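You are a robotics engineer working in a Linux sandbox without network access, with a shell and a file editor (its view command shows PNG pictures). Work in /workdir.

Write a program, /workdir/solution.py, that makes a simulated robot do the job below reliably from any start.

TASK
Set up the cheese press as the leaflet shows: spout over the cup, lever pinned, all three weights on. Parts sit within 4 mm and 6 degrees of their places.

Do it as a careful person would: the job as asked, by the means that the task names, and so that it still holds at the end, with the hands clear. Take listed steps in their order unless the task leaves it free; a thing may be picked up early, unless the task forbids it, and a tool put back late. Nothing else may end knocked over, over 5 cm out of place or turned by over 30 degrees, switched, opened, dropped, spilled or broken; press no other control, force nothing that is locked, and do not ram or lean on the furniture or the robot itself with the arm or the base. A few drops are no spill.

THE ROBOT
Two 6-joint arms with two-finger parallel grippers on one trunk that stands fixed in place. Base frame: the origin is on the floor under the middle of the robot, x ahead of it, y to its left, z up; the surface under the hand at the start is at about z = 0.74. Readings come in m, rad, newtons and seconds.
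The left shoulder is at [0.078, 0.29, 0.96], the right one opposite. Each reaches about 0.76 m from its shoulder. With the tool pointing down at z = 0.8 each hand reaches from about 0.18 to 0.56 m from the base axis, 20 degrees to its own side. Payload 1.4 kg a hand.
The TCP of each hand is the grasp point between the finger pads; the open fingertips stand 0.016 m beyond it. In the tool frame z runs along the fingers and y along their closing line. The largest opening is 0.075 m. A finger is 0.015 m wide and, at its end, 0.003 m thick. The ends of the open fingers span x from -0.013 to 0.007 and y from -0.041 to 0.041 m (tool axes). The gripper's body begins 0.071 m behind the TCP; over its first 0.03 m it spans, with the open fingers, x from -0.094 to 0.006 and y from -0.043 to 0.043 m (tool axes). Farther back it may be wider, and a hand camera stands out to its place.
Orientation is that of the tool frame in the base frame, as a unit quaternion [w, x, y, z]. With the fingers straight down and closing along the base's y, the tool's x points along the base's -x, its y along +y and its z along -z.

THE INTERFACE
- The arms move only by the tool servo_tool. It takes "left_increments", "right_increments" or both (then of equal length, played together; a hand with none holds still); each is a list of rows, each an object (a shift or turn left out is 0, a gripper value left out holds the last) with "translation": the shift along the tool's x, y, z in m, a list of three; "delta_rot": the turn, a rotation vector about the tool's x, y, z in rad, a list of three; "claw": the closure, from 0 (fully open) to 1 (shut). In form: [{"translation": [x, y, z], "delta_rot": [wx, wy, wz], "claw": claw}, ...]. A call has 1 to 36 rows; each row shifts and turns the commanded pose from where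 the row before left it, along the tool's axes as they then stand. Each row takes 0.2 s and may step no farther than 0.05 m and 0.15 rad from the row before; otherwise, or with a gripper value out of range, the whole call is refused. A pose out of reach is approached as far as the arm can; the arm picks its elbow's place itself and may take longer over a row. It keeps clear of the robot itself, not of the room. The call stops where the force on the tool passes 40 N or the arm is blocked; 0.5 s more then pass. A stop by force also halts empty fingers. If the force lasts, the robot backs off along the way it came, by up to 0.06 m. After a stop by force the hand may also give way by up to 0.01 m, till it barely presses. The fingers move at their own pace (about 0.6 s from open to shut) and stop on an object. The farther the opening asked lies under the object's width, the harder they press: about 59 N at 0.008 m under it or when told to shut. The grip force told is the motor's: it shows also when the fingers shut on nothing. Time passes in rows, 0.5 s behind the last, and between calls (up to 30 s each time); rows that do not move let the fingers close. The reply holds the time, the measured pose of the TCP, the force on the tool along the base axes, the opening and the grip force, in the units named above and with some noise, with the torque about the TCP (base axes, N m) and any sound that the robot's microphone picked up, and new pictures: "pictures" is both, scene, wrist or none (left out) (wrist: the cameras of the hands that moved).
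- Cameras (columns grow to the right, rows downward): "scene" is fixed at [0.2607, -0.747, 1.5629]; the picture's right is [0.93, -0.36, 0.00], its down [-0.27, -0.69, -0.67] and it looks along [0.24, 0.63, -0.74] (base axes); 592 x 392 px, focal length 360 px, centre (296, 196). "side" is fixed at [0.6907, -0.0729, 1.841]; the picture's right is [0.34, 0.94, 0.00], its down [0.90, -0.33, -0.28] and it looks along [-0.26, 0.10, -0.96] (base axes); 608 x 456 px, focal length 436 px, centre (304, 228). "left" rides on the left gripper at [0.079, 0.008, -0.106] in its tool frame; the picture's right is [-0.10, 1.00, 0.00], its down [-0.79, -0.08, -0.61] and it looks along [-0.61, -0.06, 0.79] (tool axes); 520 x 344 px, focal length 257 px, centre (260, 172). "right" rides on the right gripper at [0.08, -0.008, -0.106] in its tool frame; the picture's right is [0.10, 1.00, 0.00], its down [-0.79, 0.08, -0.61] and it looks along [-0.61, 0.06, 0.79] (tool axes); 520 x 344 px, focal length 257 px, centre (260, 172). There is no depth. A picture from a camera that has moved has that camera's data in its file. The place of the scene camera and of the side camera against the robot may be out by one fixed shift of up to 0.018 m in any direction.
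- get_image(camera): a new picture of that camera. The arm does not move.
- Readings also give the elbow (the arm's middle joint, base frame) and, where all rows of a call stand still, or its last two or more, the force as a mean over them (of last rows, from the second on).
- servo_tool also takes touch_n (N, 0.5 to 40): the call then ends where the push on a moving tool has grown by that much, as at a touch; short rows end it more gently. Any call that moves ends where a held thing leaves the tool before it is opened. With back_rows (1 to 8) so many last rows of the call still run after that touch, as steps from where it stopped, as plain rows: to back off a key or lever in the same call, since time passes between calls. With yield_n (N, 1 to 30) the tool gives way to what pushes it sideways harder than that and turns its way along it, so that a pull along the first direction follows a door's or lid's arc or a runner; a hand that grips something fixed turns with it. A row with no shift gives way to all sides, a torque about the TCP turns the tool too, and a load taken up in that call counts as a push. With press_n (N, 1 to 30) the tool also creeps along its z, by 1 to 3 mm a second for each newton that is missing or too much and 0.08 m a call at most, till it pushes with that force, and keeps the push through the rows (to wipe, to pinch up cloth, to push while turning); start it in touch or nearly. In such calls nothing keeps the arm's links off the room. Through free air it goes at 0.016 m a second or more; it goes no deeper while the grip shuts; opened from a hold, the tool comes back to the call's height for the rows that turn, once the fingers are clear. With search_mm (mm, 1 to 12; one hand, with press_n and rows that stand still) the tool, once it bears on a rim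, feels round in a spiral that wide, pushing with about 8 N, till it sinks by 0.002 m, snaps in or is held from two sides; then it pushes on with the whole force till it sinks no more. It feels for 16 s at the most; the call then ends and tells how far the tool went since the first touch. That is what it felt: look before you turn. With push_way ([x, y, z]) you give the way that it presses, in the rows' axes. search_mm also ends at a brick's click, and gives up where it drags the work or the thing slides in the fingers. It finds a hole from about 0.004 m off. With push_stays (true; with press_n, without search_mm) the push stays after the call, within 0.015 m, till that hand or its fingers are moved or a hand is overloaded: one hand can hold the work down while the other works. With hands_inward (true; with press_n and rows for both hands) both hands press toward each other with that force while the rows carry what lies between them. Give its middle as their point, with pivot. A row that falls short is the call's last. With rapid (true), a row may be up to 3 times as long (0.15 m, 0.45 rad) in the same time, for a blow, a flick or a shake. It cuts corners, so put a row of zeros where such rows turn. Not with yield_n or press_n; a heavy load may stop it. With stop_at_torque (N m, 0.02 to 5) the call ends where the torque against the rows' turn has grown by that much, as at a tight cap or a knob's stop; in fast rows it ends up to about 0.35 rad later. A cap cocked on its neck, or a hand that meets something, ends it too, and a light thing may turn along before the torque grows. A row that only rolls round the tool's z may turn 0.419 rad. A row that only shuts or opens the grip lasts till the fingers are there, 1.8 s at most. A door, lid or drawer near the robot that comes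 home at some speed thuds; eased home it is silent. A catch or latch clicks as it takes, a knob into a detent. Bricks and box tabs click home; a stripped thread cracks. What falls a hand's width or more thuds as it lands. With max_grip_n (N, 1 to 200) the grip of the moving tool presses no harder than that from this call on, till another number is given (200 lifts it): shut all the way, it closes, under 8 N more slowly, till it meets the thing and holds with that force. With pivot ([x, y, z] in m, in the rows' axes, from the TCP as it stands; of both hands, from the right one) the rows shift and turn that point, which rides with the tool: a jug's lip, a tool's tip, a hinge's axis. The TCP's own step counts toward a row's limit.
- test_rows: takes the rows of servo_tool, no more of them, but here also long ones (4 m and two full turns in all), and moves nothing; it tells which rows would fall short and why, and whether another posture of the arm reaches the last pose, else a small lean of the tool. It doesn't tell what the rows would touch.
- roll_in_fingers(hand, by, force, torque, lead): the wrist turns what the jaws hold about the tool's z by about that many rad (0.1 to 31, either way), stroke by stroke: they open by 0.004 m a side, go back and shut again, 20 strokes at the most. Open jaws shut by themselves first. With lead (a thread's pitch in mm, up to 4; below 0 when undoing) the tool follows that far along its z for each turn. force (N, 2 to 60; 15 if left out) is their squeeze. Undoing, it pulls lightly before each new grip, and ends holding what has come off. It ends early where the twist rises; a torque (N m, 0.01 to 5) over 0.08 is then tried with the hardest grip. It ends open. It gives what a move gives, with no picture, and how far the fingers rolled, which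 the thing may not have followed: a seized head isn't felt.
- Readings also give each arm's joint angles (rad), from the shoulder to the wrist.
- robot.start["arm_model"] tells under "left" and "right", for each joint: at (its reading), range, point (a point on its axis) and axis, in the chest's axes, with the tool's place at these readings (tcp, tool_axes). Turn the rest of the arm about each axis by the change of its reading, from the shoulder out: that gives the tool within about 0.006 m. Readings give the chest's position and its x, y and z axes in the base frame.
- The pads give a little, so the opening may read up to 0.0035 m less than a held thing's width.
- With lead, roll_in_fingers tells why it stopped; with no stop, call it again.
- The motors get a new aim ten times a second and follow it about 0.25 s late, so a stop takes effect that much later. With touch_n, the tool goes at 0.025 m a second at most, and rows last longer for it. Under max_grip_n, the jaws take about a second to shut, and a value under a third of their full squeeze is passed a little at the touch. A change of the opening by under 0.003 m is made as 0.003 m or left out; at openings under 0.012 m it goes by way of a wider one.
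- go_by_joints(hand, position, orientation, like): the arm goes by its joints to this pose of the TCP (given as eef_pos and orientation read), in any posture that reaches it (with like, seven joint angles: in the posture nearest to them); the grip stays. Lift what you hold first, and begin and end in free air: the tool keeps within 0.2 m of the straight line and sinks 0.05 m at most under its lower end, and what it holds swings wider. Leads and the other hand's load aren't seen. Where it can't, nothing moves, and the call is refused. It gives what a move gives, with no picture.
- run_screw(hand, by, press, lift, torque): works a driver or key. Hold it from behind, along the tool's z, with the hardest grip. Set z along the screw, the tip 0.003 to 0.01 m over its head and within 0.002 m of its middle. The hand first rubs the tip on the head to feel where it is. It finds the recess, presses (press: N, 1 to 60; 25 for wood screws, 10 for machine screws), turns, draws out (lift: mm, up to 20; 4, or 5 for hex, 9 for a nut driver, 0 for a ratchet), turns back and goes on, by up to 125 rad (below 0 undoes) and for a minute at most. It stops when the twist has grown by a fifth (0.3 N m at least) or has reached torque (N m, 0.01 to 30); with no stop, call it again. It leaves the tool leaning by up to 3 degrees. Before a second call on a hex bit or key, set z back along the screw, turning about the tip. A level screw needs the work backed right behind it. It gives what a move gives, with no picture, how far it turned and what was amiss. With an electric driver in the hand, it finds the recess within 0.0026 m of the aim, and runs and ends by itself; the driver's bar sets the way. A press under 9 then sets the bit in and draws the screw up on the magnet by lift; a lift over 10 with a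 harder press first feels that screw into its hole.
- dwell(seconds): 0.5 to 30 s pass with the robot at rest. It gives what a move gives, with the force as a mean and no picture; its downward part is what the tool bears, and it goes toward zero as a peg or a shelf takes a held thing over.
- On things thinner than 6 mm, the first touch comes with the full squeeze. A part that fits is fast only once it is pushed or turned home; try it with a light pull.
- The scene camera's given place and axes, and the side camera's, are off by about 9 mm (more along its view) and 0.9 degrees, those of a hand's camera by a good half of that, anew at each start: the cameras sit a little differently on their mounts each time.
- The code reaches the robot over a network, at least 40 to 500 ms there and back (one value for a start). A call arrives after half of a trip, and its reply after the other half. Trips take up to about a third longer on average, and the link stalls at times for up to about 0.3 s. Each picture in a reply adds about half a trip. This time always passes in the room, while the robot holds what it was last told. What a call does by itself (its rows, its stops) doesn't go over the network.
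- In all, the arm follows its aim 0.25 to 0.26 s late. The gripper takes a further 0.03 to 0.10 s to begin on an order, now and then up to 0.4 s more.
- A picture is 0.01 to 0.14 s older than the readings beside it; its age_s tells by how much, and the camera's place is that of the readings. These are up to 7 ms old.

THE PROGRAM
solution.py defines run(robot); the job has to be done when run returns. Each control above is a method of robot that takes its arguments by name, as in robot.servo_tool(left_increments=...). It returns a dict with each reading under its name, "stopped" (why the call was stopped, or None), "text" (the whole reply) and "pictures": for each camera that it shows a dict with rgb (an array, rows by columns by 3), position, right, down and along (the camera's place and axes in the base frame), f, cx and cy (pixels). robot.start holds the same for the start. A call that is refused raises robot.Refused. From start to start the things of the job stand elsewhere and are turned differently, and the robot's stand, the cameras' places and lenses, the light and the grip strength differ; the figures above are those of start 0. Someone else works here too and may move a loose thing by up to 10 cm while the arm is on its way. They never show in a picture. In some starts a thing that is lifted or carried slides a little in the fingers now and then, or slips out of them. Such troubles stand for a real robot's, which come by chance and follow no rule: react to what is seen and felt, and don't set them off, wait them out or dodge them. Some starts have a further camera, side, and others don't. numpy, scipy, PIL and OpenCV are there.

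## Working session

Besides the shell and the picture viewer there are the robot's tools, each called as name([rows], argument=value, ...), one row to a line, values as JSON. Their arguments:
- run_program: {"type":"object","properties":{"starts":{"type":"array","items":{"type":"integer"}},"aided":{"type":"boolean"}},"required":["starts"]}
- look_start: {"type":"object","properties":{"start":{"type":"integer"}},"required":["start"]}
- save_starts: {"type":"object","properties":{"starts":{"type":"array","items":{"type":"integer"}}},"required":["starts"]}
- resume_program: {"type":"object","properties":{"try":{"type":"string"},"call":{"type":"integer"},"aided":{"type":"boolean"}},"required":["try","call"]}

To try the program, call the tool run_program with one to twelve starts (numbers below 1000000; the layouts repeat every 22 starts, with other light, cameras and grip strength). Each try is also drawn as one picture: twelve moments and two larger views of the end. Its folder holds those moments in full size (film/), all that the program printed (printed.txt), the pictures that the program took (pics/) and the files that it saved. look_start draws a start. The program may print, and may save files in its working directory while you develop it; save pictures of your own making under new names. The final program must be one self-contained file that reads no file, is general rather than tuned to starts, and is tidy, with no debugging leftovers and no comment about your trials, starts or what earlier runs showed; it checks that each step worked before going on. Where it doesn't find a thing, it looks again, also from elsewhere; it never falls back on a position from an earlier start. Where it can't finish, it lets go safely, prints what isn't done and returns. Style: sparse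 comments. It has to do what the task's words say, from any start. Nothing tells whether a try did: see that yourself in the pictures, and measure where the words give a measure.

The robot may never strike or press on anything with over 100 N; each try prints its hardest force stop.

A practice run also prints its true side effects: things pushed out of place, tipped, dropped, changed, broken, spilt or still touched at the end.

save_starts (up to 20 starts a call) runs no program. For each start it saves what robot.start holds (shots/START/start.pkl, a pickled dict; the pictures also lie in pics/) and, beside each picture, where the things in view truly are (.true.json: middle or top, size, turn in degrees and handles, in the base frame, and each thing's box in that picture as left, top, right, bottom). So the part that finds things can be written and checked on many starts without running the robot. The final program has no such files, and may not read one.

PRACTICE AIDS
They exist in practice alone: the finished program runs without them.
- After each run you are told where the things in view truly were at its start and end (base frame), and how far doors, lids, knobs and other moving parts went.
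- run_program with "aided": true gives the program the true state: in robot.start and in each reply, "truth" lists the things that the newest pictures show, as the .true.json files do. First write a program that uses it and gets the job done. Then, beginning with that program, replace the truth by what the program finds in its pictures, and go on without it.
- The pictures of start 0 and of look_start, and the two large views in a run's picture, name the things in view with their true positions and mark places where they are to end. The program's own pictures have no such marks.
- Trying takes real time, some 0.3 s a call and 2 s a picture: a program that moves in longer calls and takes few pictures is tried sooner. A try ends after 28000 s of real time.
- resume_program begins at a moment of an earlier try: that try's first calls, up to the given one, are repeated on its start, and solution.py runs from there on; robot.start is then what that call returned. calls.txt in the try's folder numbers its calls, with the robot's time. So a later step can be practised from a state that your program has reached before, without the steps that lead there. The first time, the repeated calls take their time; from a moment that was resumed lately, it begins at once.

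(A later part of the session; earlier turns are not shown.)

```bash
cd /workdir && cat src/e_vision.py
```

```text
# ------------------------------------------------------------------- vision

class Eye:
    """A hand camera at some pose, and what stands in its way."""

    def __init__(self, world, arm, tool, width):
        self.world, self.arm = world, arm
        self.f, self.centre, self.size = arm.lens
        self.pose = tool @ arm.camera.local
        self.fingers = finger_poses(tool, width)
        other = world.other(arm)
        self.beads = body_beads(other.links, other.width)

    def pixels(self, P):
        return self.centre + self.f * P[..., :2] / np.maximum(P[..., 2:], 1e-3)

    def rays(self, rows_columns):
        uv = rows_columns[:, ::-1]
        return np.c_[(uv - self.centre) / self.f, np.ones(len(uv))] @ self.pose[:3, :3].T

    def ground(self, rows_columns):
        D = self.rays(rows_columns)
        return self.pose[:2, 3] + D[:, :2] * (TABLE - self.pose[2, 3]) / np.minimum(D[:, 2:], -0.01)

    def shows(self, P, screens):
        """Indices of the points that are in the picture and not behind anything."""
        C = apply(inv(self.pose), P)
        uv, eye = self.pixels(C), self.pose[:3, 3]
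        index = np.flatnonzero((C[:, 2] > 0.03) & (uv > 4).all(1) & (uv < self.size - 5).all(1))
        for shape, T, grow in screens:
            near = index[self.grazes(P[index], apply(T, shape.middle)[None], shape.radius)]
            if len(near):
                back = inv(T)
                index = np.setdiff1d(index, near[shape.hides(apply(back, P[near]), apply(back, eye), grow)], True)
        return index[~self.grazes(P[index], self.beads, RADII + 2 * MM)]

    def grazes(self, P, centres, radii):
        eye = self.pose[:3, 3]
        ray, off = P - eye, centres - eye
        length, along = (ray * ray).sum(1)[:, None], ray @ off.T
        t = np.clip(along / length, 0, 1)
        return ((off * off).sum(1) - 2 * t * along + t * t * length < radii ** 2).any(1)

    def screens(self, without=None):
        return ([(FINGER, T, 1.2 * MM) for T in self.fingers] + [(SHELF, EYE, 0.0)]
                + [(t.shape, t.pose, 0.3 * MM) for t in self.world.known() if t is not without])

    def sight(self, shape, T, screens, most=260):
        return Sight(self, shape, T, screens + [(shape, T, -0.2 * MM)], most)


class Sight:
    """The edges of one shape that one camera should see."""

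    def __init__(self, eye, shape, T, screens, most):
        self.eye, self.shape, self.T, self.screens = eye, shape, T, screens
        self.M = inv(eye.pose) @ T
        rows, weight, rim = shape.features(inv(self.M)[:3, 3])
        self.rows, self.weight, self.rim = rows, weight, rim
        stride = max(1, len(rows) // (3 * most))
        index = np.arange(0, len(rows), stride)
        index = index[eye.shows(apply(T, rows[index, 0]), screens)]
        if len(index) > most:
            stride *= len(index) / most
            index = index[np.linspace(0, len(index) - 1, most).astype(int)]
        self.rows, self.rim = rows[index], rim[index]
        self.length = np.minimum(self.project(np.zeros(6))[3] * stride, 12)
        self.weight = weight[index] * self.length

    def motion(self, P, z):
        """Pixels of points of the shape, and how they move with its twist."""
        M = self.M @ nudge(z)
        C = apply(M, P)
        D = np.zeros((len(P), 2, 3))
        D[:, 0, 0] = D[:, 1, 1] = 1
        D[:, :, 2] = -C[:, :2] / C[:, 2:]
        D = D * (self.eye.f / C[:, 2])[:, None, None] @ M[:3, :3]
        return self.eye.pixels(C), np.concatenate([D, -D @ skew(P)], 2)

    def project(self, z):
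        uv, J = self.motion(self.rows[:, 0], z)
        along = (J[:, :, :3] @ self.rows[:, 1, :, None])[..., 0]
        normal = unit(along[:, ::-1] * [-1, 1])
        out = (J[:, :, :3] @ self.rows[:, 2:].sum(1)[:, :, None])[..., 0]
        normal *= np.where((normal * out).sum(1) < 0, -1, 1)[:, None]
        return uv, normal, J, norm(along, axis=1) * STEP

    def rates(self, z):
        uv, normal, J, _ = self.project(z)
        return uv, normal, (normal[:, None] @ J)[:, 0]

    def bare(self, z):
        """The share of the shape's surface at which the picture shows only the table."""
        P = apply(self.T @ nudge(z), self.shape.skin)
        P = P[self.eye.shows(P, self.screens[:-1])]
        u, v = self.eye.pixels(apply(inv(self.eye.pose), P)).round().astype(int).T
        return self.eye.green()[v, u].sum() / (len(P) + 25)


class View(Eye):
    """A picture that was taken."""

    def __init__(self, world, arm, picture):
        super().__init__(world, arm, arm.tool, arm.width)
        self.rgb = picture['rgb']
        self.image = cv2.GaussianBlur(self.rgb.astype(np.float32), (0, 0), 0.6)
        self.painted = None

    def labels(self):
        """The tint of each pixel, judged against the table's."""
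        if self.painted is None:
            r, g, b = np.moveaxis(np.log(self.image + 4) - self.arm.table, -1, 0)
            red, blue = r - g, b - g
            grey, wood = (blue > 0.07) & (red < 0.32), (red > 0.6) | (red > 0.44) & (blue + 1.1 * red > 0.34)
            self.painted = np.select(
                [(red < 0.09) & (np.abs(blue + 0.03) < 0.15) & (g < 0.6), blue - red > 0.3, grey & (g < -0.12), grey,
                 blue + 1.1 * red < 0.05, (red > 0.32) & (g < -0.3), wood],
                [GREEN, BLUE, BLACK, WHITE, BRASS, DARK, RED], PALE).astype(np.uint8)
        return self.painted

    def green(self):
        return cv2.erode(np.uint8(self.labels() == GREEN), np.ones((5, 5), np.uint8))

    @functools.lru_cache(5)
    def edge_maps(self):
        """Edge strength in eight directions, at three degrees of blur."""
        gx, gy = (cv2.Sobel(self.image, cv2.CV_32F, *d) / 8 for d in ((1, 0), (0, 1)))
        xx, yy, xy = (np.einsum('ijk,ijk->ij', a, b) for a, b in ((gx, gx), (gy, gy), (gx, gy)))
        power = [np.sqrt(np.maximum(c * c * xx + s * s * yy + 2 * c * s * xy, 0))
                 for c, s in ((math.cos(a), math.sin(a)) for a in np.arange(8) * math.pi / 8)]
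        strength, maps = [np.clip((power[k] - 1.7 * power[k - 4] - 3) / 15, 0, 1) for k in range(8)], {}
        for r in (1, 3, 6):
            disc = cv2.getStructuringElement(cv2.MORPH_ELLIPSE, (2 * r + 1,) * 2)
            wide = [cv2.GaussianBlur(cv2.dilate(s, disc), (0, 0), 0.7 * r) for s in strength]
            layers = np.stack([m - 0.7 * cv2.blur(m, (41, 41)) for m in wide]).astype(np.float16)
            maps[r] = np.pad(layers, ((0, 0), (1, 1), (1, 1)), constant_values=0.1)
        return maps

    def nearest_edge(self, uv, normal, reach):
        """Offset of the likeliest edge along each normal, and how clear it is."""
        d = np.arange(-reach - 1.5, reach + 1.6, 0.5)
        profile = 0
        for side in (-1, 0, 1):
            X = ((uv + side * normal[:, ::-1] * [1, -1])[:, None] + d[:, None] * normal[:, None]).astype(np.float32)
            profile = profile + cv2.remap(self.image, X[..., 0], X[..., 1], cv2.INTER_LINEAR,
                                          borderMode=cv2.BORDER_REPLICATE) / 3
        G = norm(profile[:, 4:] - profile[:, :-4], axis=2) / 2
        d, middle = d[3:-3], G[:, 1:-1]
        peak = (middle >= G[:, :-2]) & (middle > G[:, 2:]) & (middle > 4.5)
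        merit = peak * np.minimum(middle, 25) * np.exp(-(d / reach) ** 2)
        i, j = np.arange(len(uv)), merit.argmax(1)
        a, b, c = G[i, j], G[i, j + 1], G[i, j + 2]
        offset = d[j] + 0.25 * np.clip((a - c) / np.minimum(a - 2 * b + c, -1e-6), -1, 1)
        return offset, (merit.max(1) > 0) * np.minimum(b / 14, 1)


def about_middle(shape, T, cov):
    """A covariance along the room's axes at the shape's middle, as one of its own twist."""
    A = adjoint(inv(T) @ pose(apply(T, shape.middle)))
    return A @ cov @ A.T


def root(cov):
    values, vectors = np.linalg.eigh(cov)
    return vectors * np.sqrt(np.maximum(values, 0))


def anneal(sights, cov, random, tries=3000):
    """The twist within cov that lays the edges best onto those in the pictures."""
    L, total = root(cov), sum(s.weight.sum() for s in sights)
    picks = [random.choice(len(s.rows), max(1, int(160 * s.weight.sum() / total)), p=s.weight / s.weight.sum())
             for s in sights]

    def linear(x):
        for s, i in zip(sights, picks):
            uv, normal, J, _ = s.project(L @ x)
            way = np.round(np.arctan2(normal[i, 1], normal[i, 0]) * 8 / math.pi).astype(int) % 8
            yield s.eye, uv[i] - J[i] @ L @ x, way, J[i].reshape(-1, 6) @ L

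    def score(X, blur):
        merit = -0.5 * (X * X).sum(1)
        for view, uv, way, J in parts:
            U = np.clip(uv + (X @ J.T).reshape(len(X), -1, 2) + 1.5, 0, view.size + 1).astype(int)
            merit += 0.6 * view.edge_maps()[blur][way, U[..., 1], U[..., 0]].sum(1, dtype=np.float32)
        return merit

    parts = list(linear(np.zeros(6)))
    J = np.concatenate([p[3] for p in parts])
    _, gain, axes = np.linalg.svd(J / math.sqrt(len(J) / 2), full_matrices=False)
    X = 1.2 * random.standard_normal((int(tries * np.clip(gain[0] / 10, 0.2, 4)), 6))
    for blur, pixels, keep in ((6, 4, 150), (6, 3, 100), (3, 2, 60), (3, 1.5, 40), (1, 1, 20), (1, 0.6, 10)):
        if blur < 6 or gain[0] > 4:
            X = X[np.argsort(-score(X, blur))[:keep]]
            if gain[0] > 10 and blur == 3:
                parts = list(linear(X[0]))
            Y = np.repeat(X, 600 // keep, 0)
            X = np.r_[X, Y + (random.standard_normal(Y.shape) * np.minimum(pixels / (gain + 1e-9), 0.5)) @ axes]
    return L @ X[score(X, 1).argmax()]


EDGE_TRUST = 0.3


def align(sights, cov, z, mean=np.zeros(6)):
    """Refines a twist on the nearest edges; also gives its information and the share of edges found."""
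    for reach in (3.5, 2.5, 2, 2):
        found = []
        for s in sights:
            uv, normal, A = s.rates(z)
            offset, clear = s.eye.nearest_edge(uv, normal, reach)
            found.append((A, offset + A @ z, clear * s.weight))
        A, target, weight = (np.concatenate(column) for column in zip(*found))
        for _ in range(3):
            miss = target - A @ z
            W = EDGE_TRUST * weight / (1 + (miss / (0.4 * reach)) ** 2) ** 2
            information, gradient = A.T @ (A * W[:, None]), A.T @ (W * target)
            z = mean + cov @ np.linalg.solve(np.eye(6) + information @ cov, gradient - information @ mean)
    hits = weight * np.exp(-(target - A @ z) ** 2)
    return z, information, gradient, hits.sum() / sum(s.weight.sum() for s in sights)


def blur_of(sight, cov):
    """How far, in pixels, the edges may be from where they are expected."""
    A = sight.rates(np.zeros(6))[2]
    return math.sqrt(np.average(((A @ cov) * A).sum(1), weights=sight.weight))


Match = namedtuple('Match', 'share bare information gradient')


def match(view, thing, cov):
    """How a thing fits a picture near where it is expected; None if too little of it is in view."""
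    sight, z = view.sight(thing.shape, thing.pose, view.screens(thing)), np.zeros(6)
    if sight.weight.sum() < 40:
        return None
    if blur_of(sight, cov) > 1.3:
        z = anneal([sight], cov, view.world.random)
        moved = view.sight(thing.shape, thing.pose @ nudge(z), sight.screens[:-1])
        if moved.weight.sum() < 40:
            return None
        sight.rows, sight.weight = moved.rows, moved.weight
    z, information, gradient, share = align([sight], cov, z)
    return Match(share, sight.bare(z) > (0.3 if thing.kind == 'pan' else 0.06), information, gradient)


def track(view, thing, slip=None, content=0.35):
    """Updates the filter from one thing in one picture. True: seen, False: not there, None: can't tell."""
    camera = view.arm.camera
    view.pose, view.fingers = camera.pose, finger_poses(view.arm.tool, view.arm.width)
    cov = thing.doubt(camera)
    best, thing.share = match(view, thing, cov), 0.0
    if best and slip is not None and (best.bare or best.share < content):
        for scale in (0.3, 1):
            other = match(view, thing, cov + scale * slip)
            if other and not other.bare and other.share > max(0.48, 0 if best.bare else best.share + 0.08):
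                thing.loosen(scale * slip)
                best = other
    if best:
        thing.share = best.share
    if not best or best.bare or best.share < 0.35:
        return False if best and best.bare else None
    floor = about_middle(thing.shape, thing.pose, spread(2.5, 1) if thing.kind in ('rack', 'leaflet') else spread(0.15, 0.06))
    damping = np.linalg.inv(np.eye(6) + best.information @ floor)
    view.world.learn(thing, camera, damping @ best.information, damping @ best.gradient)
    return True


class Jaws:
    """The outline of the open fingers, as a shape."""

    def __init__(self, width):
        rows = np.concatenate([edge_rows(stations(a, b), unit(b - a), UP, UP)
                               for a, b in zip(FINGER_OUTLINE, FINGER_OUTLINE[1:])])
        rows[:, 0, 1] += width / 2
        self.rows = np.r_[rows, rows * [1, -1, 1]]

    def features(self, eye):
        return self.rows, np.full(len(self.rows), 0.7), np.ones(len(self.rows), bool)


def find_mount(view):
    """Learns from the fingers how the camera sits on the hand."""
    arm = view.arm
    sight = Sight(view, Jaws(arm.width), arm.tool, [], 260)
    cov = arm.doubt(arm.camera)
    z = anneal([sight], 2.5 * cov, view.world.random, 8000)
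    z, information, gradient, share = align([sight], cov, z)
    if share > 0.6:
        view.world.learn(arm, arm.camera, information, gradient)
    return share > 0.6
```

```bash
cd /workdir && cat src/f_search.py src/g_room.py
```

```text
# ----------------------------------------------------------- finding things

LIKENESS = np.array([
    # green pale red brass black white blue dark hidden
    [1, 0, 0, 0, 0, 0, 0, 0, 0],
    [-2.5, 1, -0.1, 0.3, -0.4, 0.2, -0.4, 0.2, 0],
    [-2.5, 0, 1, 0, -0.3, -0.4, -0.4, 0.8, 0],
    [-1.2, 0.1, 0, 1.3, -0.3, -0.2, -0.4, 0.2, 0],
    [-2.5, -0.3, -0.4, -0.4, 1, 0, 0, -0.1, 0],
    [-2.5, 0.5, -0.4, -0.2, 0.1, 1, -0.4, -0.2, 0],
    [-2.0, 0.6, -0.4, -0.4, 0.3, 0.7, 1.8, -0.1, 0],
    [-2.5, -0.1, 0.7, -0.1, 0.2, -0.4, -0.4, 1, 0],
    [1, 1, 1, 1, 1, 1, 1, 1, 0],
    [-0.8, 0.2, -0.4, -0.2, 0.5, 1.4, -0.4, -0.2, 0]], np.float32)
LOOKALIKES = {'lever': [shift(z=10) @ rot(2, a) @ rot(0, b) @ shift(z=-10) for a, b in grid((0, math.pi), (0, HALF))],
              'post': [shift(z=z) @ rot(0, a) @ rot(2, b) for z, a in ((0, 0), (182, math.pi)) for b in (0, HALF)],
              'plunger': [EYE, rot(2, HALF)], 'rack': [EYE, rot(2, math.pi)]}


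class Top:
    """The outline of as much of the table as has been seen."""

    def __init__(self, views, earlier=None):
        P = [earlier.corners] if earlier else [[(0.35, 0), (0.4, 0), (0.35, 0.05)]]
        for view in views:
            ground = view.ground(4 * np.argwhere(view.green()[::4, ::4]))
            P.append(ground[norm(ground - view.pose[:2, 3], axis=1) < 0.9])
        P = np.concatenate(P)
        outline = cv2.convexHull(P[P[:, 0] > 0.12].astype(np.float32))
        hull = ConvexHull(cv2.approxPolyDP(outline, 0.003, True)[:, 0])
        self.corners, self.sides = hull.points[hull.vertices], hull.equations

    def beyond(self, P):
        return (P[..., :2] @ self.sides[:, :2].T + self.sides[:, 2]).max(-1)


@functools.lru_cache(None)
def resting_poses(shape):
    """The ways in which a shape can lie on a flat top."""
    if shape is SHAPES['pin']:
        return shape.upright @ rot(1, np.arange(6) * 60 * DEG)
    points = shape.edges[:, 0]
    hull, poses = ConvexHull(points), []
    for corners, (*normal, offset) in zip(points[hull.simplices], hull.equations):
        shares = np.linalg.lstsq((corners - shape.centre).T, normal, rcond=None)[0]
        if shares.min() > -1e-6 and all(T[2, :3] @ normal > -0.99 for T in poses):
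            poses.append(pose(-offset * UP, Rotation.align_vectors([-UP], [normal])[0].as_matrix()))
    return np.array(poses)


class Clues:
    """The colours in some pictures that neither the robot nor the known things account for."""

    def __init__(self, views, thing):
        self.views, self.shape, self.random = views, thing.shape, thing.world.random
        self.tints, self.rays, self.top = sorted(set(thing.shape.tints)), [], Top(views, thing.world.top)
        self.leaflet = thing.world.things['leaflet']
        main = np.bincount(thing.shape.tints).argmax()
        self.maps = [self.paint(view, thing, main) for view in views]
        self.rays = np.concatenate(self.rays)

    def paint(self, view, thing, main):
        labels = view.labels()[::2, ::2].copy()
        pixels = np.argwhere(np.isin(labels, (PALE, RED, DARK, BLACK)))
        labels[tuple(pixels[self.top.beyond(view.ground(2 * pixels)) > -0.004].T)] = HIDDEN
        for shape, T, _ in view.screens(thing):
            for solid in shape.solids:
                C = apply(inv(view.pose) @ T, solid.rows[:, 0])
                uv = view.pixels(C[C[:, 2] > 0.02]) / 2
                if len(uv) > 2:
                    cover = cv2.fillConvexPoly(np.zeros_like(labels), cv2.convexHull(uv.round().astype(np.int32)), 1)
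                    alike = (LIKENESS[solid.tint] > 0.1) | (shape in (FINGER, SHELF))
                    labels[(cv2.dilate(cover, None) > 0) & alike[labels]] = HIDDEN
        C = apply(inv(view.pose), view.beads)
        for (u, v), r in zip(view.pixels(C[C[:, 2] > 0.05]) / 2, (view.f * RADII / C[:, 2])[C[:, 2] > 0.05]):
            cv2.circle(labels, (int(u), int(v)), int(0.6 * r), HIDDEN, -1)
        D = view.rays(2 * np.argwhere(LIKENESS[main][labels] > 0.75))
        self.rays.append(np.stack(np.broadcast_arrays(view.pose[:3, 3], D), 1)[D[:, 2] < -0.1])
        maps = cv2.GaussianBlur(LIKENESS[[GREEN, HIDDEN] + self.tints].T[labels], (0, 0), 0.7)
        return np.pad(maps, ((1, 1), (1, 1), (0, 0)))

    def merit(self, T, n=40, m=40, skin=None):
        """How well the colours fit each of the poses, at n points inside and m around."""
        P = apply(T, np.r_[self.shape.skin[:n] if skin is None else skin, self.shape.halo[:m]]).astype(np.float32)
        layer = 2 + np.searchsorted(self.tints, self.shape.tints[:n])
        total, seen, free = 0, 1.0, P[:, n:, 2] < TABLE
        for view, maps in zip(self.views, self.maps):
            C = apply(inv(view.pose).astype(np.float32), P)
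            u, v = np.moveaxis(np.clip(view.pixels(C) / 2 + 1.5, 0, view.size // 2 + 1).astype(int), -1, 0)
            total = total + maps[v[:, :n], u[:, :n], layer].mean(1)
            seen = seen + maps[v[:, :n], u[:, :n], 1].mean(1)
            free = np.maximum(free, maps[v[:, n:], u[:, n:], 0])
        sunk = (P[:, :n, 2] < TABLE - 2 * MM).mean(1) + 0.3 * (self.top.beyond(P[:, :8]) > 0.02).mean(1)
        return total / seen * (1 + 1 / len(self.views)) + 0.6 * free.mean(1) - 3 * sunk

    def varied(self, T, merit, toll):
        """Orders poses by merit, less a toll for each better one at the same place."""
        cell = np.round(apply(T, self.shape.middle[None])[:, 0, :2] / 0.05) @ [100, 1]
        order = np.lexsort((-merit, cell))
        rank = np.arange(len(T)) - np.searchsorted(cell[order], cell[order])
        return order[np.argsort(toll * rank - merit[order])]

    def guesses(self, attitudes, free, near):
        """Poses with the given attitudes, or with any, that fit the colours."""
        n, random = 50000, self.random
        if not len(self.rays):
            return []
        T = rot(2, random.uniform(0, 2 * math.pi, n)) @ attitudes[random.integers(len(attitudes), size=n)]
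        if free:
            T = nudge(np.c_[np.zeros((n, 3)), random.normal(0, 1, (n, 3)) * 0.7 * random.random((n, 1)) ** 2]) @ T
            T[:, 2, 3] += 0.06 * random.random(n) ** 1.5 - apply(T, self.shape.skin[:20])[..., 2].min(1)
        T[:, 2, 3] += TABLE
        point = apply(T, self.shape.skin[random.integers(len(self.shape.skin), size=n), None])[:, 0]
        eye, D = np.moveaxis(self.rays[random.integers(len(self.rays), size=n)], 1, 0)
        T[:, :3, 3] += eye + D * ((point[:, 2] - eye[:, 2]) / D[:, 2])[:, None] - point
        middle = apply(T, self.shape.middle[None])[:, 0]
        possible = (self.top.beyond(middle) < 0) & (near is None or norm(middle - near, axis=1) < 0.25)
        if self.leaflet.known:
            x, y, _ = apply(inv(self.leaflet.pose), middle).T
            possible &= (y < 0) | (np.abs(x) > 0.21)
        T = T[possible]
        T = T[self.varied(T, random.random(len(T)), 0.005)[:16000 if self.shape.radius > 0.06 or free else 4000]]
        if not len(T):
            return []
        T = T[self.varied(T, self.merit(T, 7, 1), 0.01)[:1500]]
        merit = self.merit(T, 25, 15)
        axes = np.array([1, 1, free] + [1.2 / self.shape.radius * a for a in (free, free, 1)])
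        wide = max(10, self.shape.radius / MM / 5)
        for size in np.geomspace(wide, 1.3, 7 + 4 * free):
            keep = 60 if size > 9 else 30 if size > 4 else 12
            T = T[self.varied(T, merit, 0.06)[:keep]]
            twists = random.standard_normal((500 // keep, len(T), 6)) * axes * size * MM
            twists[0] = 0
            about = pose(apply(T, self.shape.middle[None])[:, 0])
            T = about @ nudge(twists.reshape(-1, 6)).reshape(-1, len(T), 4, 4) @ inv(about) @ T
            merit = self.merit(T.reshape(-1, 4, 4)).reshape(T.shape[:2])
            T, merit = T[merit.argmax(0), np.arange(T.shape[1])], merit.max(0)
        if self.shape is SHAPES['pan']:
            turned = T[:, None] @ rot(2, np.arange(0, 360, 6) * DEG)
            spout = grid((-6, 0, 6), (-70, -80, -88, -96), (7,)) * MM
            T = turned[np.arange(len(T)), self.merit(turned.reshape(-1, 4, 4), 12, 1, spout).reshape(len(T), -1).argmax(1)]
            merit = self.merit(T)
        best = []
        for i in np.argsort(-merit):
            marks = apply(T[i], self.shape.skin[:30])
            if all(np.abs(self.shape.distance(apply(inv(B), marks))).max() > 6 * MM for B in best):
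                best.append(T[i])
        return best[:3]


def fit(views, thing, T, cov, most=200):
    """Lays a thing's edges onto those in several pictures; gives the pose and the share of edges found."""
    for doubt in (cov, cov / 4):
        sights = [v.sight(thing.shape, T, v.screens(thing), most) for v in views]
        sights = [s for s in sorted(sights, key=lambda s: -s.weight.sum())[:4] if s.weight.sum() > 25]
        if not sights:
            return T, 0.0
        views, doubt = [s.eye for s in sights], about_middle(thing.shape, T, doubt)
        z = align(sights, doubt, anneal(sights, doubt, thing.world.random, 1500))[0]
        T = T @ nudge(z)
    slip = about_middle(thing.shape, T, spread(1.3, 0.4))
    shares = [align([s], slip, z, z)[3] for s in sights]
    return T, np.average(shares, weights=[s.weight.sum() ** 0.5 for s in sights])


def find(views, thing, near=None, roughly=False):
    """Looks for a thing in pictures, anywhere on the table; tells whether it was found."""
    shape, clues, found = thing.shape, Clues(views, thing), []
    lying = shape.radius < 0.15 or thing.kind == 'lever'
    rests = resting_poses(shape)
    stages = [(shape.upright[None], 0), (rests, 0), (rests, 1), (rests, 1)]
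    for stage, (attitudes, free) in enumerate(stages if lying else stages[:1]):
        turn = min(10, 0.35 / shape.radius)
        cov = spread((4, 4, 4 if free else 0.7), (turn if free else 0.3,) * 2 + (turn,))
        for T in clues.guesses(attitudes, free, near):
            T, share = fit(views, thing, T, spread(14, 4) if roughly else cov)
            found.append((share + 0.5 * clues.merit(T[None], 150, 150)[0] - 0.04 * min(stage, 2), share, T, cov))
        if found and max(f[0] for f in found) > 1.0:
            break
    merit, share, T, cov = max(found, key=lambda f: f[0], default=(0, 0, EYE, 0))
    thing.debug = [(round(float(f[0]), 2), round(float(f[1]), 2)) for f in found]
    if merit < 0.88 or share < 0.4:
        return False
    if thing.kind in LOOKALIKES:
        T = max((fit(views, thing, T @ S, cov / 9, 900) for S in LOOKALIKES[thing.kind]), key=lambda f: f[1])[0]
    if thing.kind in ('bar', 'lever', 'weight') and T[2, 2] < -0.2:
        T = T @ pose(shape.middle) @ rot(0, math.pi) @ pose(-shape.middle)
    if roughly:
        camera = views[0].arm.camera
        thing.reset(inv(camera.pose) @ T, about_middle(shape, T, spread(3, 0.7)), camera)
        thing.attach(None)
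    else:
        thing.reset(T, about_middle(shape, T, spread(2, min(3, 0.12 / shape.radius))))
    thing.known, thing.fitted, thing.share = True, False, share
    lay_down(thing, 12 if roughly else 1)
    return True


def lay_down(thing, leeway=1):
    """Takes in that a thing rests on the table, where it nearly seems to."""
    T, centre = thing.pose, thing.shape.centre
    rests = resting_poses(thing.shape)
    rest = rests[np.argmax(rests[:, 2, :3] @ T[2, :3])]
    at = apply(T, centre)
    sink = at[2] - TABLE - apply(rest, centre)[2]
    lean = np.cross(T[:3, :3] @ rest[2, :3], UP)
    if abs(sink) < 3 * MM * leeway and norm(lean) < min(0.06, 3 * MM / thing.shape.radius) * leeway:
        T = pose(at - sink * UP) @ nudge(np.r_[0, 0, 0, lean]) @ pose(-at) @ T
        A = adjoint(inv(thing.pose) @ pose(at))
        thing.world.assume(thing, None, T, A @ spread((500, 500, 0.3), (0.1, 0.1, 90)) @ A.T)


# -------------------------------------------------- keeping clear of things

FAR, WALL, CRUISE = 0.035, 0.65, TABLE + 0.215
PACE = np.array([1.3, 1.2, 1.0, 0.7, 0.7, 0.5])


def gaps_to(shape, T, P, radii):
    """The least room between a shape at the pose T and each row of spheres."""
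    off = P - apply(T, shape.middle)
    gaps = np.sqrt(np.einsum('...i,...i', off, off)) - shape.radius - radii
    near = gaps < FAR
    if near.any():
        Q, radii = apply(inv(T), P[near]), np.broadcast_to(radii, near.shape)[near]
        boxed = np.maximum.reduce(list((np.abs(Q - shape.middle) + shape.low - shape.middle).T))
        closer = boxed - radii < FAR
        boxed[closer] = shape.distance(Q[closer])
        gaps[near] = boxed - radii
    return gaps.min(-1)


def gaps_between(P, radii, others, other_radii):
    """The least room between each row of spheres and one set of other spheres."""
    gaps = np.full(P.shape[:-1], FAR)
    radii = np.broadcast_to(radii, gaps.shape)
    low, high = others.min(0) - 0.13, others.max(0) + 0.13
    near = np.flatnonzero(((P > low) & (P < high)).all(-1))
    for part in np.array_split(near, 1 + len(near) // 10000):
        apart = cdist(P.reshape(-1, 3)[part], others) - other_radii
        gaps.flat[part] = apart.min(1) - radii.flat[part]
    return gaps.min(-1)


class Room:
    """What one arm has to keep clear of; beside is a posture in which to imagine the other arm."""

    def __init__(self, arm, without=(), beside=None):
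        world, other, self.arm = arm.world, arm.world.other(arm), arm
        skipped = [*without, arm.held, None if beside is None else other.held]
        self.shapes = [(t.shape, t.pose) for t in world.known() if t not in skipped] + [(SHELF, EYE)]
        self.beads = body_beads(other.links if beside is None else other.frames(beside), other.width)

    def gaps(self, P, radii):
        above = (P[..., 2] - radii).min(-1) - TABLE
        gaps = [np.minimum(3 * above + MM, above + 8 * MM), WALL - (np.abs(P[..., 1]) + radii).max(-1)]
        gaps += [gaps_to(shape, T, P, radii) for shape, T in self.shapes]
        return np.minimum.reduce(gaps + [gaps_between(P, radii, self.beads, RADII) - 6 * MM])

    def clearance(self, Q, width=None, loaded=False):
        """The least room at each posture; none where the posture can't be had."""
        gaps, valid = np.full(Q.shape[:-1], -1.0), slack(Q) > 0
        width = np.broadcast_to(self.arm.width if width is None else width, valid.shape).ravel()
        held, index = self.arm.held, np.flatnonzero(valid)
        for part in np.array_split(index, 1 + len(index) // 600) if len(index) else ():
            frames = self.arm.frames(Q.reshape(-1, 6)[part])
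            P = body_beads(frames, width[part])
            room = [self.gaps(P, RADII)]
            if loaded and held:
                T = frames[6] @ held.local
                room += [self.gaps(apply(T, held.shape.probes), MM),
                         gaps_to(held.shape, EYE, apply(inv(T), P[:, :LINKS]), RADII[:LINKS])]
            gaps.flat[part] = np.minimum.reduce(room)
        return gaps


def lowest(arm, Q):
    """The height of the lowest point of the hand and of what it holds."""
    T = arm.frames(Q)[6]
    z = (hand_beads(T, arm.width)[..., 2] - HAND[:, 3]).min(-1)
    return np.minimum(z, apply(T @ arm.held.local, arm.held.shape.probes)[..., 2].min(-1)) if arm.held else z


def route(arm, goal, width, margin=0.016):
    """Postures to pass on a free way to the goal, above the things on the table; None if there is no way."""
    room, random, ends = Room(arm), arm.world.random, np.array([arm.q, goal])
    tools, given = arm.frames(ends)[6], room.clearance(ends, width, True)

    def free(Q):
        away = norm((Q[:, None] - ends) * PACE, axis=2)
        need = np.minimum((given - 1.5 * MM + 0.06 * away).min(1), margin)
        return room.clearance(Q, width, True) > need

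    def clear(a, b):
        return free(np.linspace(a, b, 3 + int(norm((b - a) * PACE) / 0.03))).all()

    def rise(q, tool):
        stairs = [q]
        while lowest(arm, stairs[-1]) < CRUISE and len(stairs) < 9:
            tool = shift(z=40) @ tool
            higher = arm.solve(tool)
            if slack(higher) < 0.08:
                higher = stairs[-1] - [0, 0.08, 0, 0, 0, 0]
                tool = arm.frames(higher)[6]
            if not clear(stairs[-1], higher):
                break
            stairs.append(higher)
        return stairs

    if norm(tools[0, :3, 3] - tools[1, :3, 3]) < 0.08 and turn_of(inv(tools[0]) @ tools[1]) < 0.7 and clear(*ends):
        return [goal]
    up, down = rise(arm.q, tools[0]), rise(goal, tools[1])
    if clear(up[-1], down[-1]):
        return up[1:] + down[::-1]
    stairs = np.array(up + down[::-1])
    blend = random.uniform(-0.2, 1.2, (900, 1))
    nodes = up[-1] + blend * (down[-1] - up[-1]) + random.normal(0, 0.55, (900, 6)) * random.random((900, 1)) ** 0.7
    nodes = nodes[slack(nodes) > 0.1][:400]
    nodes = np.r_[stairs, nodes[free(nodes)][:220]]
    low = np.clip((CRUISE - lowest(arm, nodes)) / 0.06, 0, 3)
    cost, checked = (cdist(nodes * PACE, nodes * PACE) + 0.15) * (1 + low + low[:, None]), set()
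    for _ in range(400):
        before = dijkstra(cost, indices=0, return_predecessors=True)[1]
        way = [len(stairs) - 1]
        while way[-1] > 0:
            way.append(before[way[-1]])
        if way[-1] < 0:
            break
        for a, b in zip(way, way[1:]):
            if (a, b) not in checked and not clear(nodes[a], nodes[b]):
                cost[a, b] = cost[b, a] = np.inf
                break
            checked.add((a, b))
        else:
            return list(nodes[way[-2::-1]])
    return route(arm, goal, width, margin / 2) if margin > 0.01 else None
```

```bash
cd /workdir && cat src/h_plan.py
```

```text
# ------------------------------------------------------------ planning grips

X, Y, Z = np.eye(3)
STANDOFF = 0.055
DEEP, MIDDLE, TIP = (-2, 0, 0), (-1, 0, 6), (1.5, 0, 9.5)

# point between the pads, closing line, width, spots on the pad that may meet the point, cost
PINCHES = {
    'cup': [((0, 0, 23), X, 52.7, [DEEP, MIDDLE], 0)],
    'pan': [((*(59.15 * way[:2]), 12.5), way, 3.5, [(-4, 0, 8), TIP], 0) for way in rot(2, np.arange(24) * 15 * DEG)[:, :3, 0]],
    'mold': [((42.8, 0, z), X, 5, [(-4, 0, 8), TIP], cost) for z, cost in ((47, 0), (50, 0.2))],
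    'follower': [((0, 0, 23), X, 31.8, [MIDDLE, TIP], 0)],
    'post': [((0, 0, z), way, width, [DEEP], cost) for z, cost in ((55, 0.2), (78, 0), (100, 0.1))
             for way, width in ((X, 34), (Y, 46))] + [
        ((0, 0, z), way, width, [DEEP], cost) for z, cost in ((134, 0.6), (165, 1.5)) for way, width in ((X, 22), (Y, 34))],
    'bar': [((x, 0, 11), Y, 52, [MIDDLE, TIP], x / 90) for x in (0, 25, 55)]
    + [((45, y, 9), Z, 18, [MIDDLE], 0) for y in (-13, 13)] + [((110, 0, 11), X, 16.2, [TIP], 2)],
    'plunger': [((0, 0, z), way, width, [DEEP], cost) for z, cost in ((56, 0), (62, 0.1), (68, 0.4))
                for way, width in ((X, 22), (Y, 34))]
    + [((0, 0, 25), way, 20, [DEEP, MIDDLE], 1) for way in (X, Y)],
    'lever': [((x, 0, z), Y, 14, spots, abs(x) / 90 + cost) for x in (-90, -45, 0, 45, 90)
              for z, spots, cost in ((11, [MIDDLE, TIP], 0), (15, [TIP], 0.8))]
    + [((x, 0, 10), Z, 20, [MIDDLE, TIP], abs(x) / 200) for x in (-101, -11, 85)],
    'pin': [((0, -23, 0), X, 20, [MIDDLE, TIP], 0), ((0, -23, 1.5), X, 20, [TIP], 0.2), ((0, 12, 0), X, 7.8, [TIP], 2.5)],
    'spindle': [((0, 0, z), X, 8.6, [DEEP, MIDDLE, TIP], cost) for z, cost in ((38, 0.1), (50, 0), (68, 0.5))],
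    'weight': [((0, 0, z), X, 52, [MIDDLE, TIP], cost) for z, cost in ((8, 0), (10.5, 0.2))]
    + [((17, 0, 7.5), Z, 15, [MIDDLE], 1)],
}
Grips = namedtuple('Grips', 'poses widths costs')
SKEWABLE = {'post': 2, 'plunger': 2, 'lever': 0}  # the axis about which closing fingers may turn it square
Berth = namedtuple('Berth', 'cost grip width opening way held')
Move = namedtuple('Move', 'cost arm first kind at berth second', defaults=(None,))


def some(rows, index):
    return type(rows)(*(column[index] for column in rows))


@functools.lru_cache(None)
def grips_for(thing):
    """Poses of the tool, in a thing's frame, in which the fingers fit round it."""
    rows = []
    for point, way, width, spots, cost in PINCHES[thing.kind]:
        across = unit(np.cross(way, Z)) if abs(way[2]) < 0.5 else X
        at = pose(np.array(point) * MM, np.c_[across, way, np.cross(across, way)])
        for (rank, spot), flip, angle in itertools.product(enumerate(spots), (0, math.pi), np.arange(24) * 15 * DEG):
            rows.append((at @ rot(1, angle) @ rot(2, flip) @ inv(shift(*spot)), width * MM, cost + 0.15 * rank))
    grips = Grips(*map(np.array, zip(*rows)))
    shut, parted = (gaps_to(thing.shape, EYE, hand_beads(grips.poses, grips.widths + more), HAND[:, 3])
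                    for more in (0, 14 * MM))
    grips = some(grips._replace(costs=grips.costs + np.maximum(-shut / MM - 0.5, 0) * 0.3), (shut > -2.5 * MM) & (parted > MM))
    twins = cdist((thing.turns[len(thing.turns) // 2] @ grips.poses).reshape(-1, 16), grips.poses.reshape(-1, 16))
    return some(grips, ~np.tril(twins < 1e-6, -1).any(1))


def strain(Q):
    room = slack(Q)
    return np.where(room > 0.05, 2 * np.maximum(1 - room / 0.35, 0) ** 2 + 0.03 * ((Q[..., 4] - HALF) ** 2 + Q[..., 5] ** 2), np.inf)


def crowding(gaps, least=2.5 * MM):
    cost = 2 * np.maximum(1 - gaps / (13 * MM), 0) ** 2 + 2 * np.maximum(least - gaps, 0) / MM
    return np.where(gaps > least - 3 * MM, cost, np.inf)


def berths(arm, thing, T, grips, carry, askew=False, room=None):
    """For each grip, the best way to take or leave a thing at the pose T, from which it moves by carry."""
    room, count = room or Room(arm, [thing], arm.world.other(arm).home), len(grips.costs)
    angles = np.array((0, -14, 14, -27, 27) if askew and thing.kind in SKEWABLE else (0,)) * DEG
    centre = pose(thing.shape.middle)
    skews = centre @ rot(SKEWABLE.get(thing.kind, 2), np.repeat(angles, len(thing.turns))) @ inv(centre)
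    held = np.tile(thing.turns, (len(angles), 1, 1))[:, None] @ grips.poses
    G, extra = skews[:, None] @ held, 9 * np.repeat(angles, len(thing.turns)) ** 2 + 0.5 * (turn_of(skews) > 0.1)
    Q = arm.solve(pose(np.outer((0, 0.3, 0.65, 1), carry))[:, None, None] @ T @ G)
    cost = strain(Q).max(0) + extra[:, None]
    ok = np.isfinite(cost)
    cost[ok] += crowding(room.clearance(Q[0][ok], np.broadcast_to(grips.widths, ok.shape)[ok] + 12 * MM))
    turn = np.argsort(cost, axis=0)[:3 if count > 5 else 8]
    turn, index = (a[np.isfinite(cost[turn, np.arange(count)])] for a in np.broadcast_arrays(turn, np.arange(count)))
    best = Berth(np.full(count, np.inf), grips.poses.copy(), grips.widths, np.zeros(count), np.zeros((count, 3)),
                 grips.poses.copy())
    if not len(index):
        return best
    G, held, Q, widths = G[turn, index], held[turn, index], Q[:, turn, index], grips.widths[index]
    cost = strain(Q).max(0) + extra[turn] + 0.5 * crowding(room.clearance(Q, widths).min(0))
    for way, more in itertools.product((-G[:, :3, 2], np.tile(T[2, :3], (len(G), 1))), (32 * MM, 15 * MM)):
        path, opening = pose(np.multiply.outer((0, 0.22, 0.5, 1), way) * STANDOFF) @ G, np.minimum(widths + more, WIDEST)
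        own = gaps_to(thing.shape, EYE, hand_beads(path, opening), HAND[:, 3]).min(0)
        Q = arm.solve(T @ path)
        Q[:, (own < -2 * MM) | np.isinf(cost)] = np.nan
        total = (cost + 0.4 * crowding(own, MM) + crowding(room.clearance(Q, opening).min(0))
                 + 0.5 * strain(Q).max(0) + 0.2 * (more < 0.02))
        for i in np.flatnonzero(np.isfinite(total)):
            if total[i] < best.cost[index[i]]:
                for column, values in zip(best, (total, G, widths, opening, way, held)):
                    column[index[i]] = values[i]
    return best


def cheapest(grips, costs, most):
    """The best grips, each with its whole cost, and their numbers."""
    index = np.argsort(grips.costs + costs)[:most]
    index = index[np.isfinite(costs[index])]
    return some(grips._replace(costs=grips.costs + costs), index), index


def relays(thing, givers, takers):
    """Ways to put a thing down on the table, so that it can be taken again in a better grip."""
    rests, world = resting_poses(thing.shape), thing.world
    rest = rests[np.argmax(np.abs(rests[:, 2, 2]) < 0.9 if thing.kind == 'spindle' else rests[:, 2, 2])]
    turns = thing.turns
    x, y, yaw = grid(np.arange(0.26, 0.56, 0.04), np.arange(-0.44, 0.45, 0.04),
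                     np.arange(0, 360, 20 if len(turns) < 24 or thing.kind == 'spindle' else 360) * DEG).T
    spots = pose(np.c_[x, y, 0 * x + TABLE]) @ rot(2, yaw) @ rest
    spots[:, :2, 3] -= apply(spots, thing.shape.centre[None])[:, 0, :2] - np.c_[x, y]
    P = apply(spots, thing.shape.skin[:40])
    gaps = np.minimum.reduce([gaps_to(t.shape, t.pose, P, 0) for t in world.known() if t is not thing])
    index = np.flatnonzero((gaps > 0.02) & (world.top.beyond(P).max(1) < -0.02))
    index = world.random.permutation(index)[:500]
    spots, total, sides = spots[index], 0.5 * np.maximum(1 - gaps[index] / FAR, 0), []
    for options in (givers, takers):
        sides.append([])
        for arm, grips in options.items():
            above = (hand_beads(rest @ turns[:, None] @ grips.poses, grips.widths)[..., 2] - HAND[:, 3]).min(-1) > 0
            index = np.flatnonzero(above.any(0))[:10]
            if len(index):
                turn, k = np.nonzero(above[:, index])
                cost = strain(arm.solve(spots[:, None] @ turns[turn] @ grips.poses[index[k]])) + grips.costs[index[k]]
                sides[-1].append((arm, index, cost.min(1)))
        total = total + np.min([cost for _, _, cost in sides[-1]] + [np.full(len(spots), np.inf)], axis=0)
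    for _ in range(7):
        if not np.isfinite(total).any():
            return
        i, found = total.argmin(), []
        total += 1.0 * (norm(spots[:, :3, 3] - spots[i, :3, 3], axis=1) < 0.07)
        for options, side in zip((givers, takers), sides):
            arm, index, _ = min(side, key=lambda option: option[2][i])
            grips = some(options[arm], index)
            fits = berths(arm, thing, spots[i], grips, 0.04 * UP)
            k = np.argmin(grips.costs + fits.cost)
            found.append((grips.costs[k] + fits.cost[k], arm, index[k], some(fits, k)))
        yield Move(found[0][0] + found[1][0], found[0][1], found[0][2], 'relay', spots[i], found[0][3])


def handovers(thing, giver, gives, takes):
    """Ways to pass a thing to the other hand; the berths are those of the giver and of the taker."""
    world, turns = thing.world, thing.turns[::1 + len(thing.turns) // 12]
    taker, random, few = world.other(giver), world.random, np.r_[0:2 * len(FINGER_BEADS):2, -len(HAND_BEADS):0]
    G = (turns[:, None] @ takes.poses).reshape(-1, 4, 4)
    widths, costs = np.tile(takes.widths, len(turns)), np.tile(takes.costs, len(turns))
    opening, steps = np.minimum(widths + 30 * MM, WIDEST), pose(np.outer((0, -0.5, -1), Z) * STANDOFF)[:, None]
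    given = np.minimum(gives.widths + 24 * MM, WIDEST)
    path = hand_beads(G @ steps, opening)
    costs = costs + crowding(gaps_to(thing.shape, EYE, path, HAND[:, 3]).min(0), MM) / 3
    pairs = np.array([crowding(gaps_between(path[:, :, few], HAND[few, 3], hand_beads(T @ steps[:, 0], width)[:, few].reshape(-1, 3),
                                            np.tile(HAND[few, 3], 3)).min(0) / 1.7 - 6 * MM) + cost + costs
                      for T, width, cost in zip(gives.poses, given, gives.costs)])
    i, j = np.unravel_index(np.argsort(pairs, axis=None)[:60], pairs.shape)
    n = 2500
    tools = pose(random.uniform((0.3, -0.15, 0.9), (0.55, 0.15, 1.12), (n, 3))) @ heading(
        *random.uniform((-40, 10, -115), (90, 105, 115), (n, 3)).T * np.c_[[taker.side, 1, 1]])
    tools = tools[slack(taker.solve(tools)) > 0.25][:900]
    at = tools[:, None] @ inv(G[j])
    total = pairs[i, j] + strain(taker.solve(tools))[:, None] + strain(giver.solve(at @ gives.poses[i]))
    total += (1 - at[..., 2, 2]) * (3 if thing.kind == 'mold' else 0.15)
    rooms = [Room(arm, [thing], world.other(arm).home) for arm in (giver, taker)]
    for a, b in zip(*np.unravel_index(np.argsort(total + 0.3 * random.random(total.shape), axis=None)[:60], total.shape)):
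        T, first, second = at[a, b], gives.poses[i[b]], G[j[b]]
        Q = [arm.solve(T @ grip @ steps[:, 0]) for arm, grip in ((giver, first), (taker, second))]
        if np.isinf(total[a, b] + strain(np.array(Q)).max()):
            continue
        P = body_beads(giver.frames(Q[0]), given[i[b]]), body_beads(taker.frames(Q[1]), opening[j[b]])
        gaps = [room.clearance(q, WIDEST).min() for room, q in zip(rooms, Q)]
        gaps += [rooms[0].gaps(apply(T, thing.shape.probes), 0)]
        gaps += [gaps_to(thing.shape, T, p[:, :LINKS], RADII[:LINKS]).min() for p in P]
        gaps += [gaps_between(p[:, :LINKS], RADII[:LINKS], o[0], RADII).min() for p, o in (P, P[::-1])]
        yield Move(total[a, b] + crowding(min(gaps) / 2.7, 6 * MM), giver, i[b], 'handover', T,
                   Berth(0, first, gives.widths[i[b]], given[i[b]], -first[:3, 2], first),
                   Berth(0, second, widths[j[b]], opening[j[b]], -second[:3, 2], second))


def plan(thing, goal, carry, lift, fitters, shunned=()):
    """The best next move toward the goal; its field 'first' is the berth at which to take the thing."""
    grips, arms, holder = grips_for(thing), thing.world.arms, thing.holder

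    def at_goal(arm, grips):
        return berths(arm, thing, goal if arm in fitters else shift(z=9000), grips, carry)

    finals = {arm: at_goal(arm, grips) for arm in arms}
    if holder:
        own = Grips(inv(thing.local)[None], np.array([holder.width]), np.zeros(1))
        firsts = {holder: Berth(np.zeros(1), own.poses, own.widths, own.widths, Z[None], own.poses)}
        straight = {holder: at_goal(holder, own)}
    else:
        firsts, own, straight = {arm: berths(arm, thing, thing.pose, grips, lift, True) for arm in arms}, grips, finals
    moves, givers, numbers = [], {}, {}
    for arm, first in firsts.items():
        for T in shunned:
            first.cost[(turn_of(inv(T) @ thing.pose @ first.grip) < 0.3)] += 1.5
        cost = own.costs + first.cost + straight[arm].cost
        k = cost.argmin()
        moves.append(Move(cost[k], arm, some(first, k), 'fit', goal, some(straight[arm], k)))
        givers[arm], numbers[arm] = cheapest(own, first.cost, 24)
    if min(move.cost for move in moves) > (6 if holder else 3.5):
        takers = {arm: cheapest(grips, finals[arm].cost, 30)[0] for arm in arms}
        more = [move._replace(cost=move.cost + 2) for move in relays(thing, givers, takers)]
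        for arm in givers:
            if len(givers[arm].costs) and len(takers[arm.world.other(arm)].costs):
                more += [move._replace(cost=move.cost + 3.5)
                         for move in handovers(thing, arm, givers[arm], takers[arm.world.other(arm)])]
        moves += [move._replace(first=some(firsts[move.arm], numbers[move.arm][move.first])) for move in more]
    best = min(moves, key=lambda move: move.cost)
    if np.isinf(best.cost):
        raise Trouble('no way to grip it')
    return best
```

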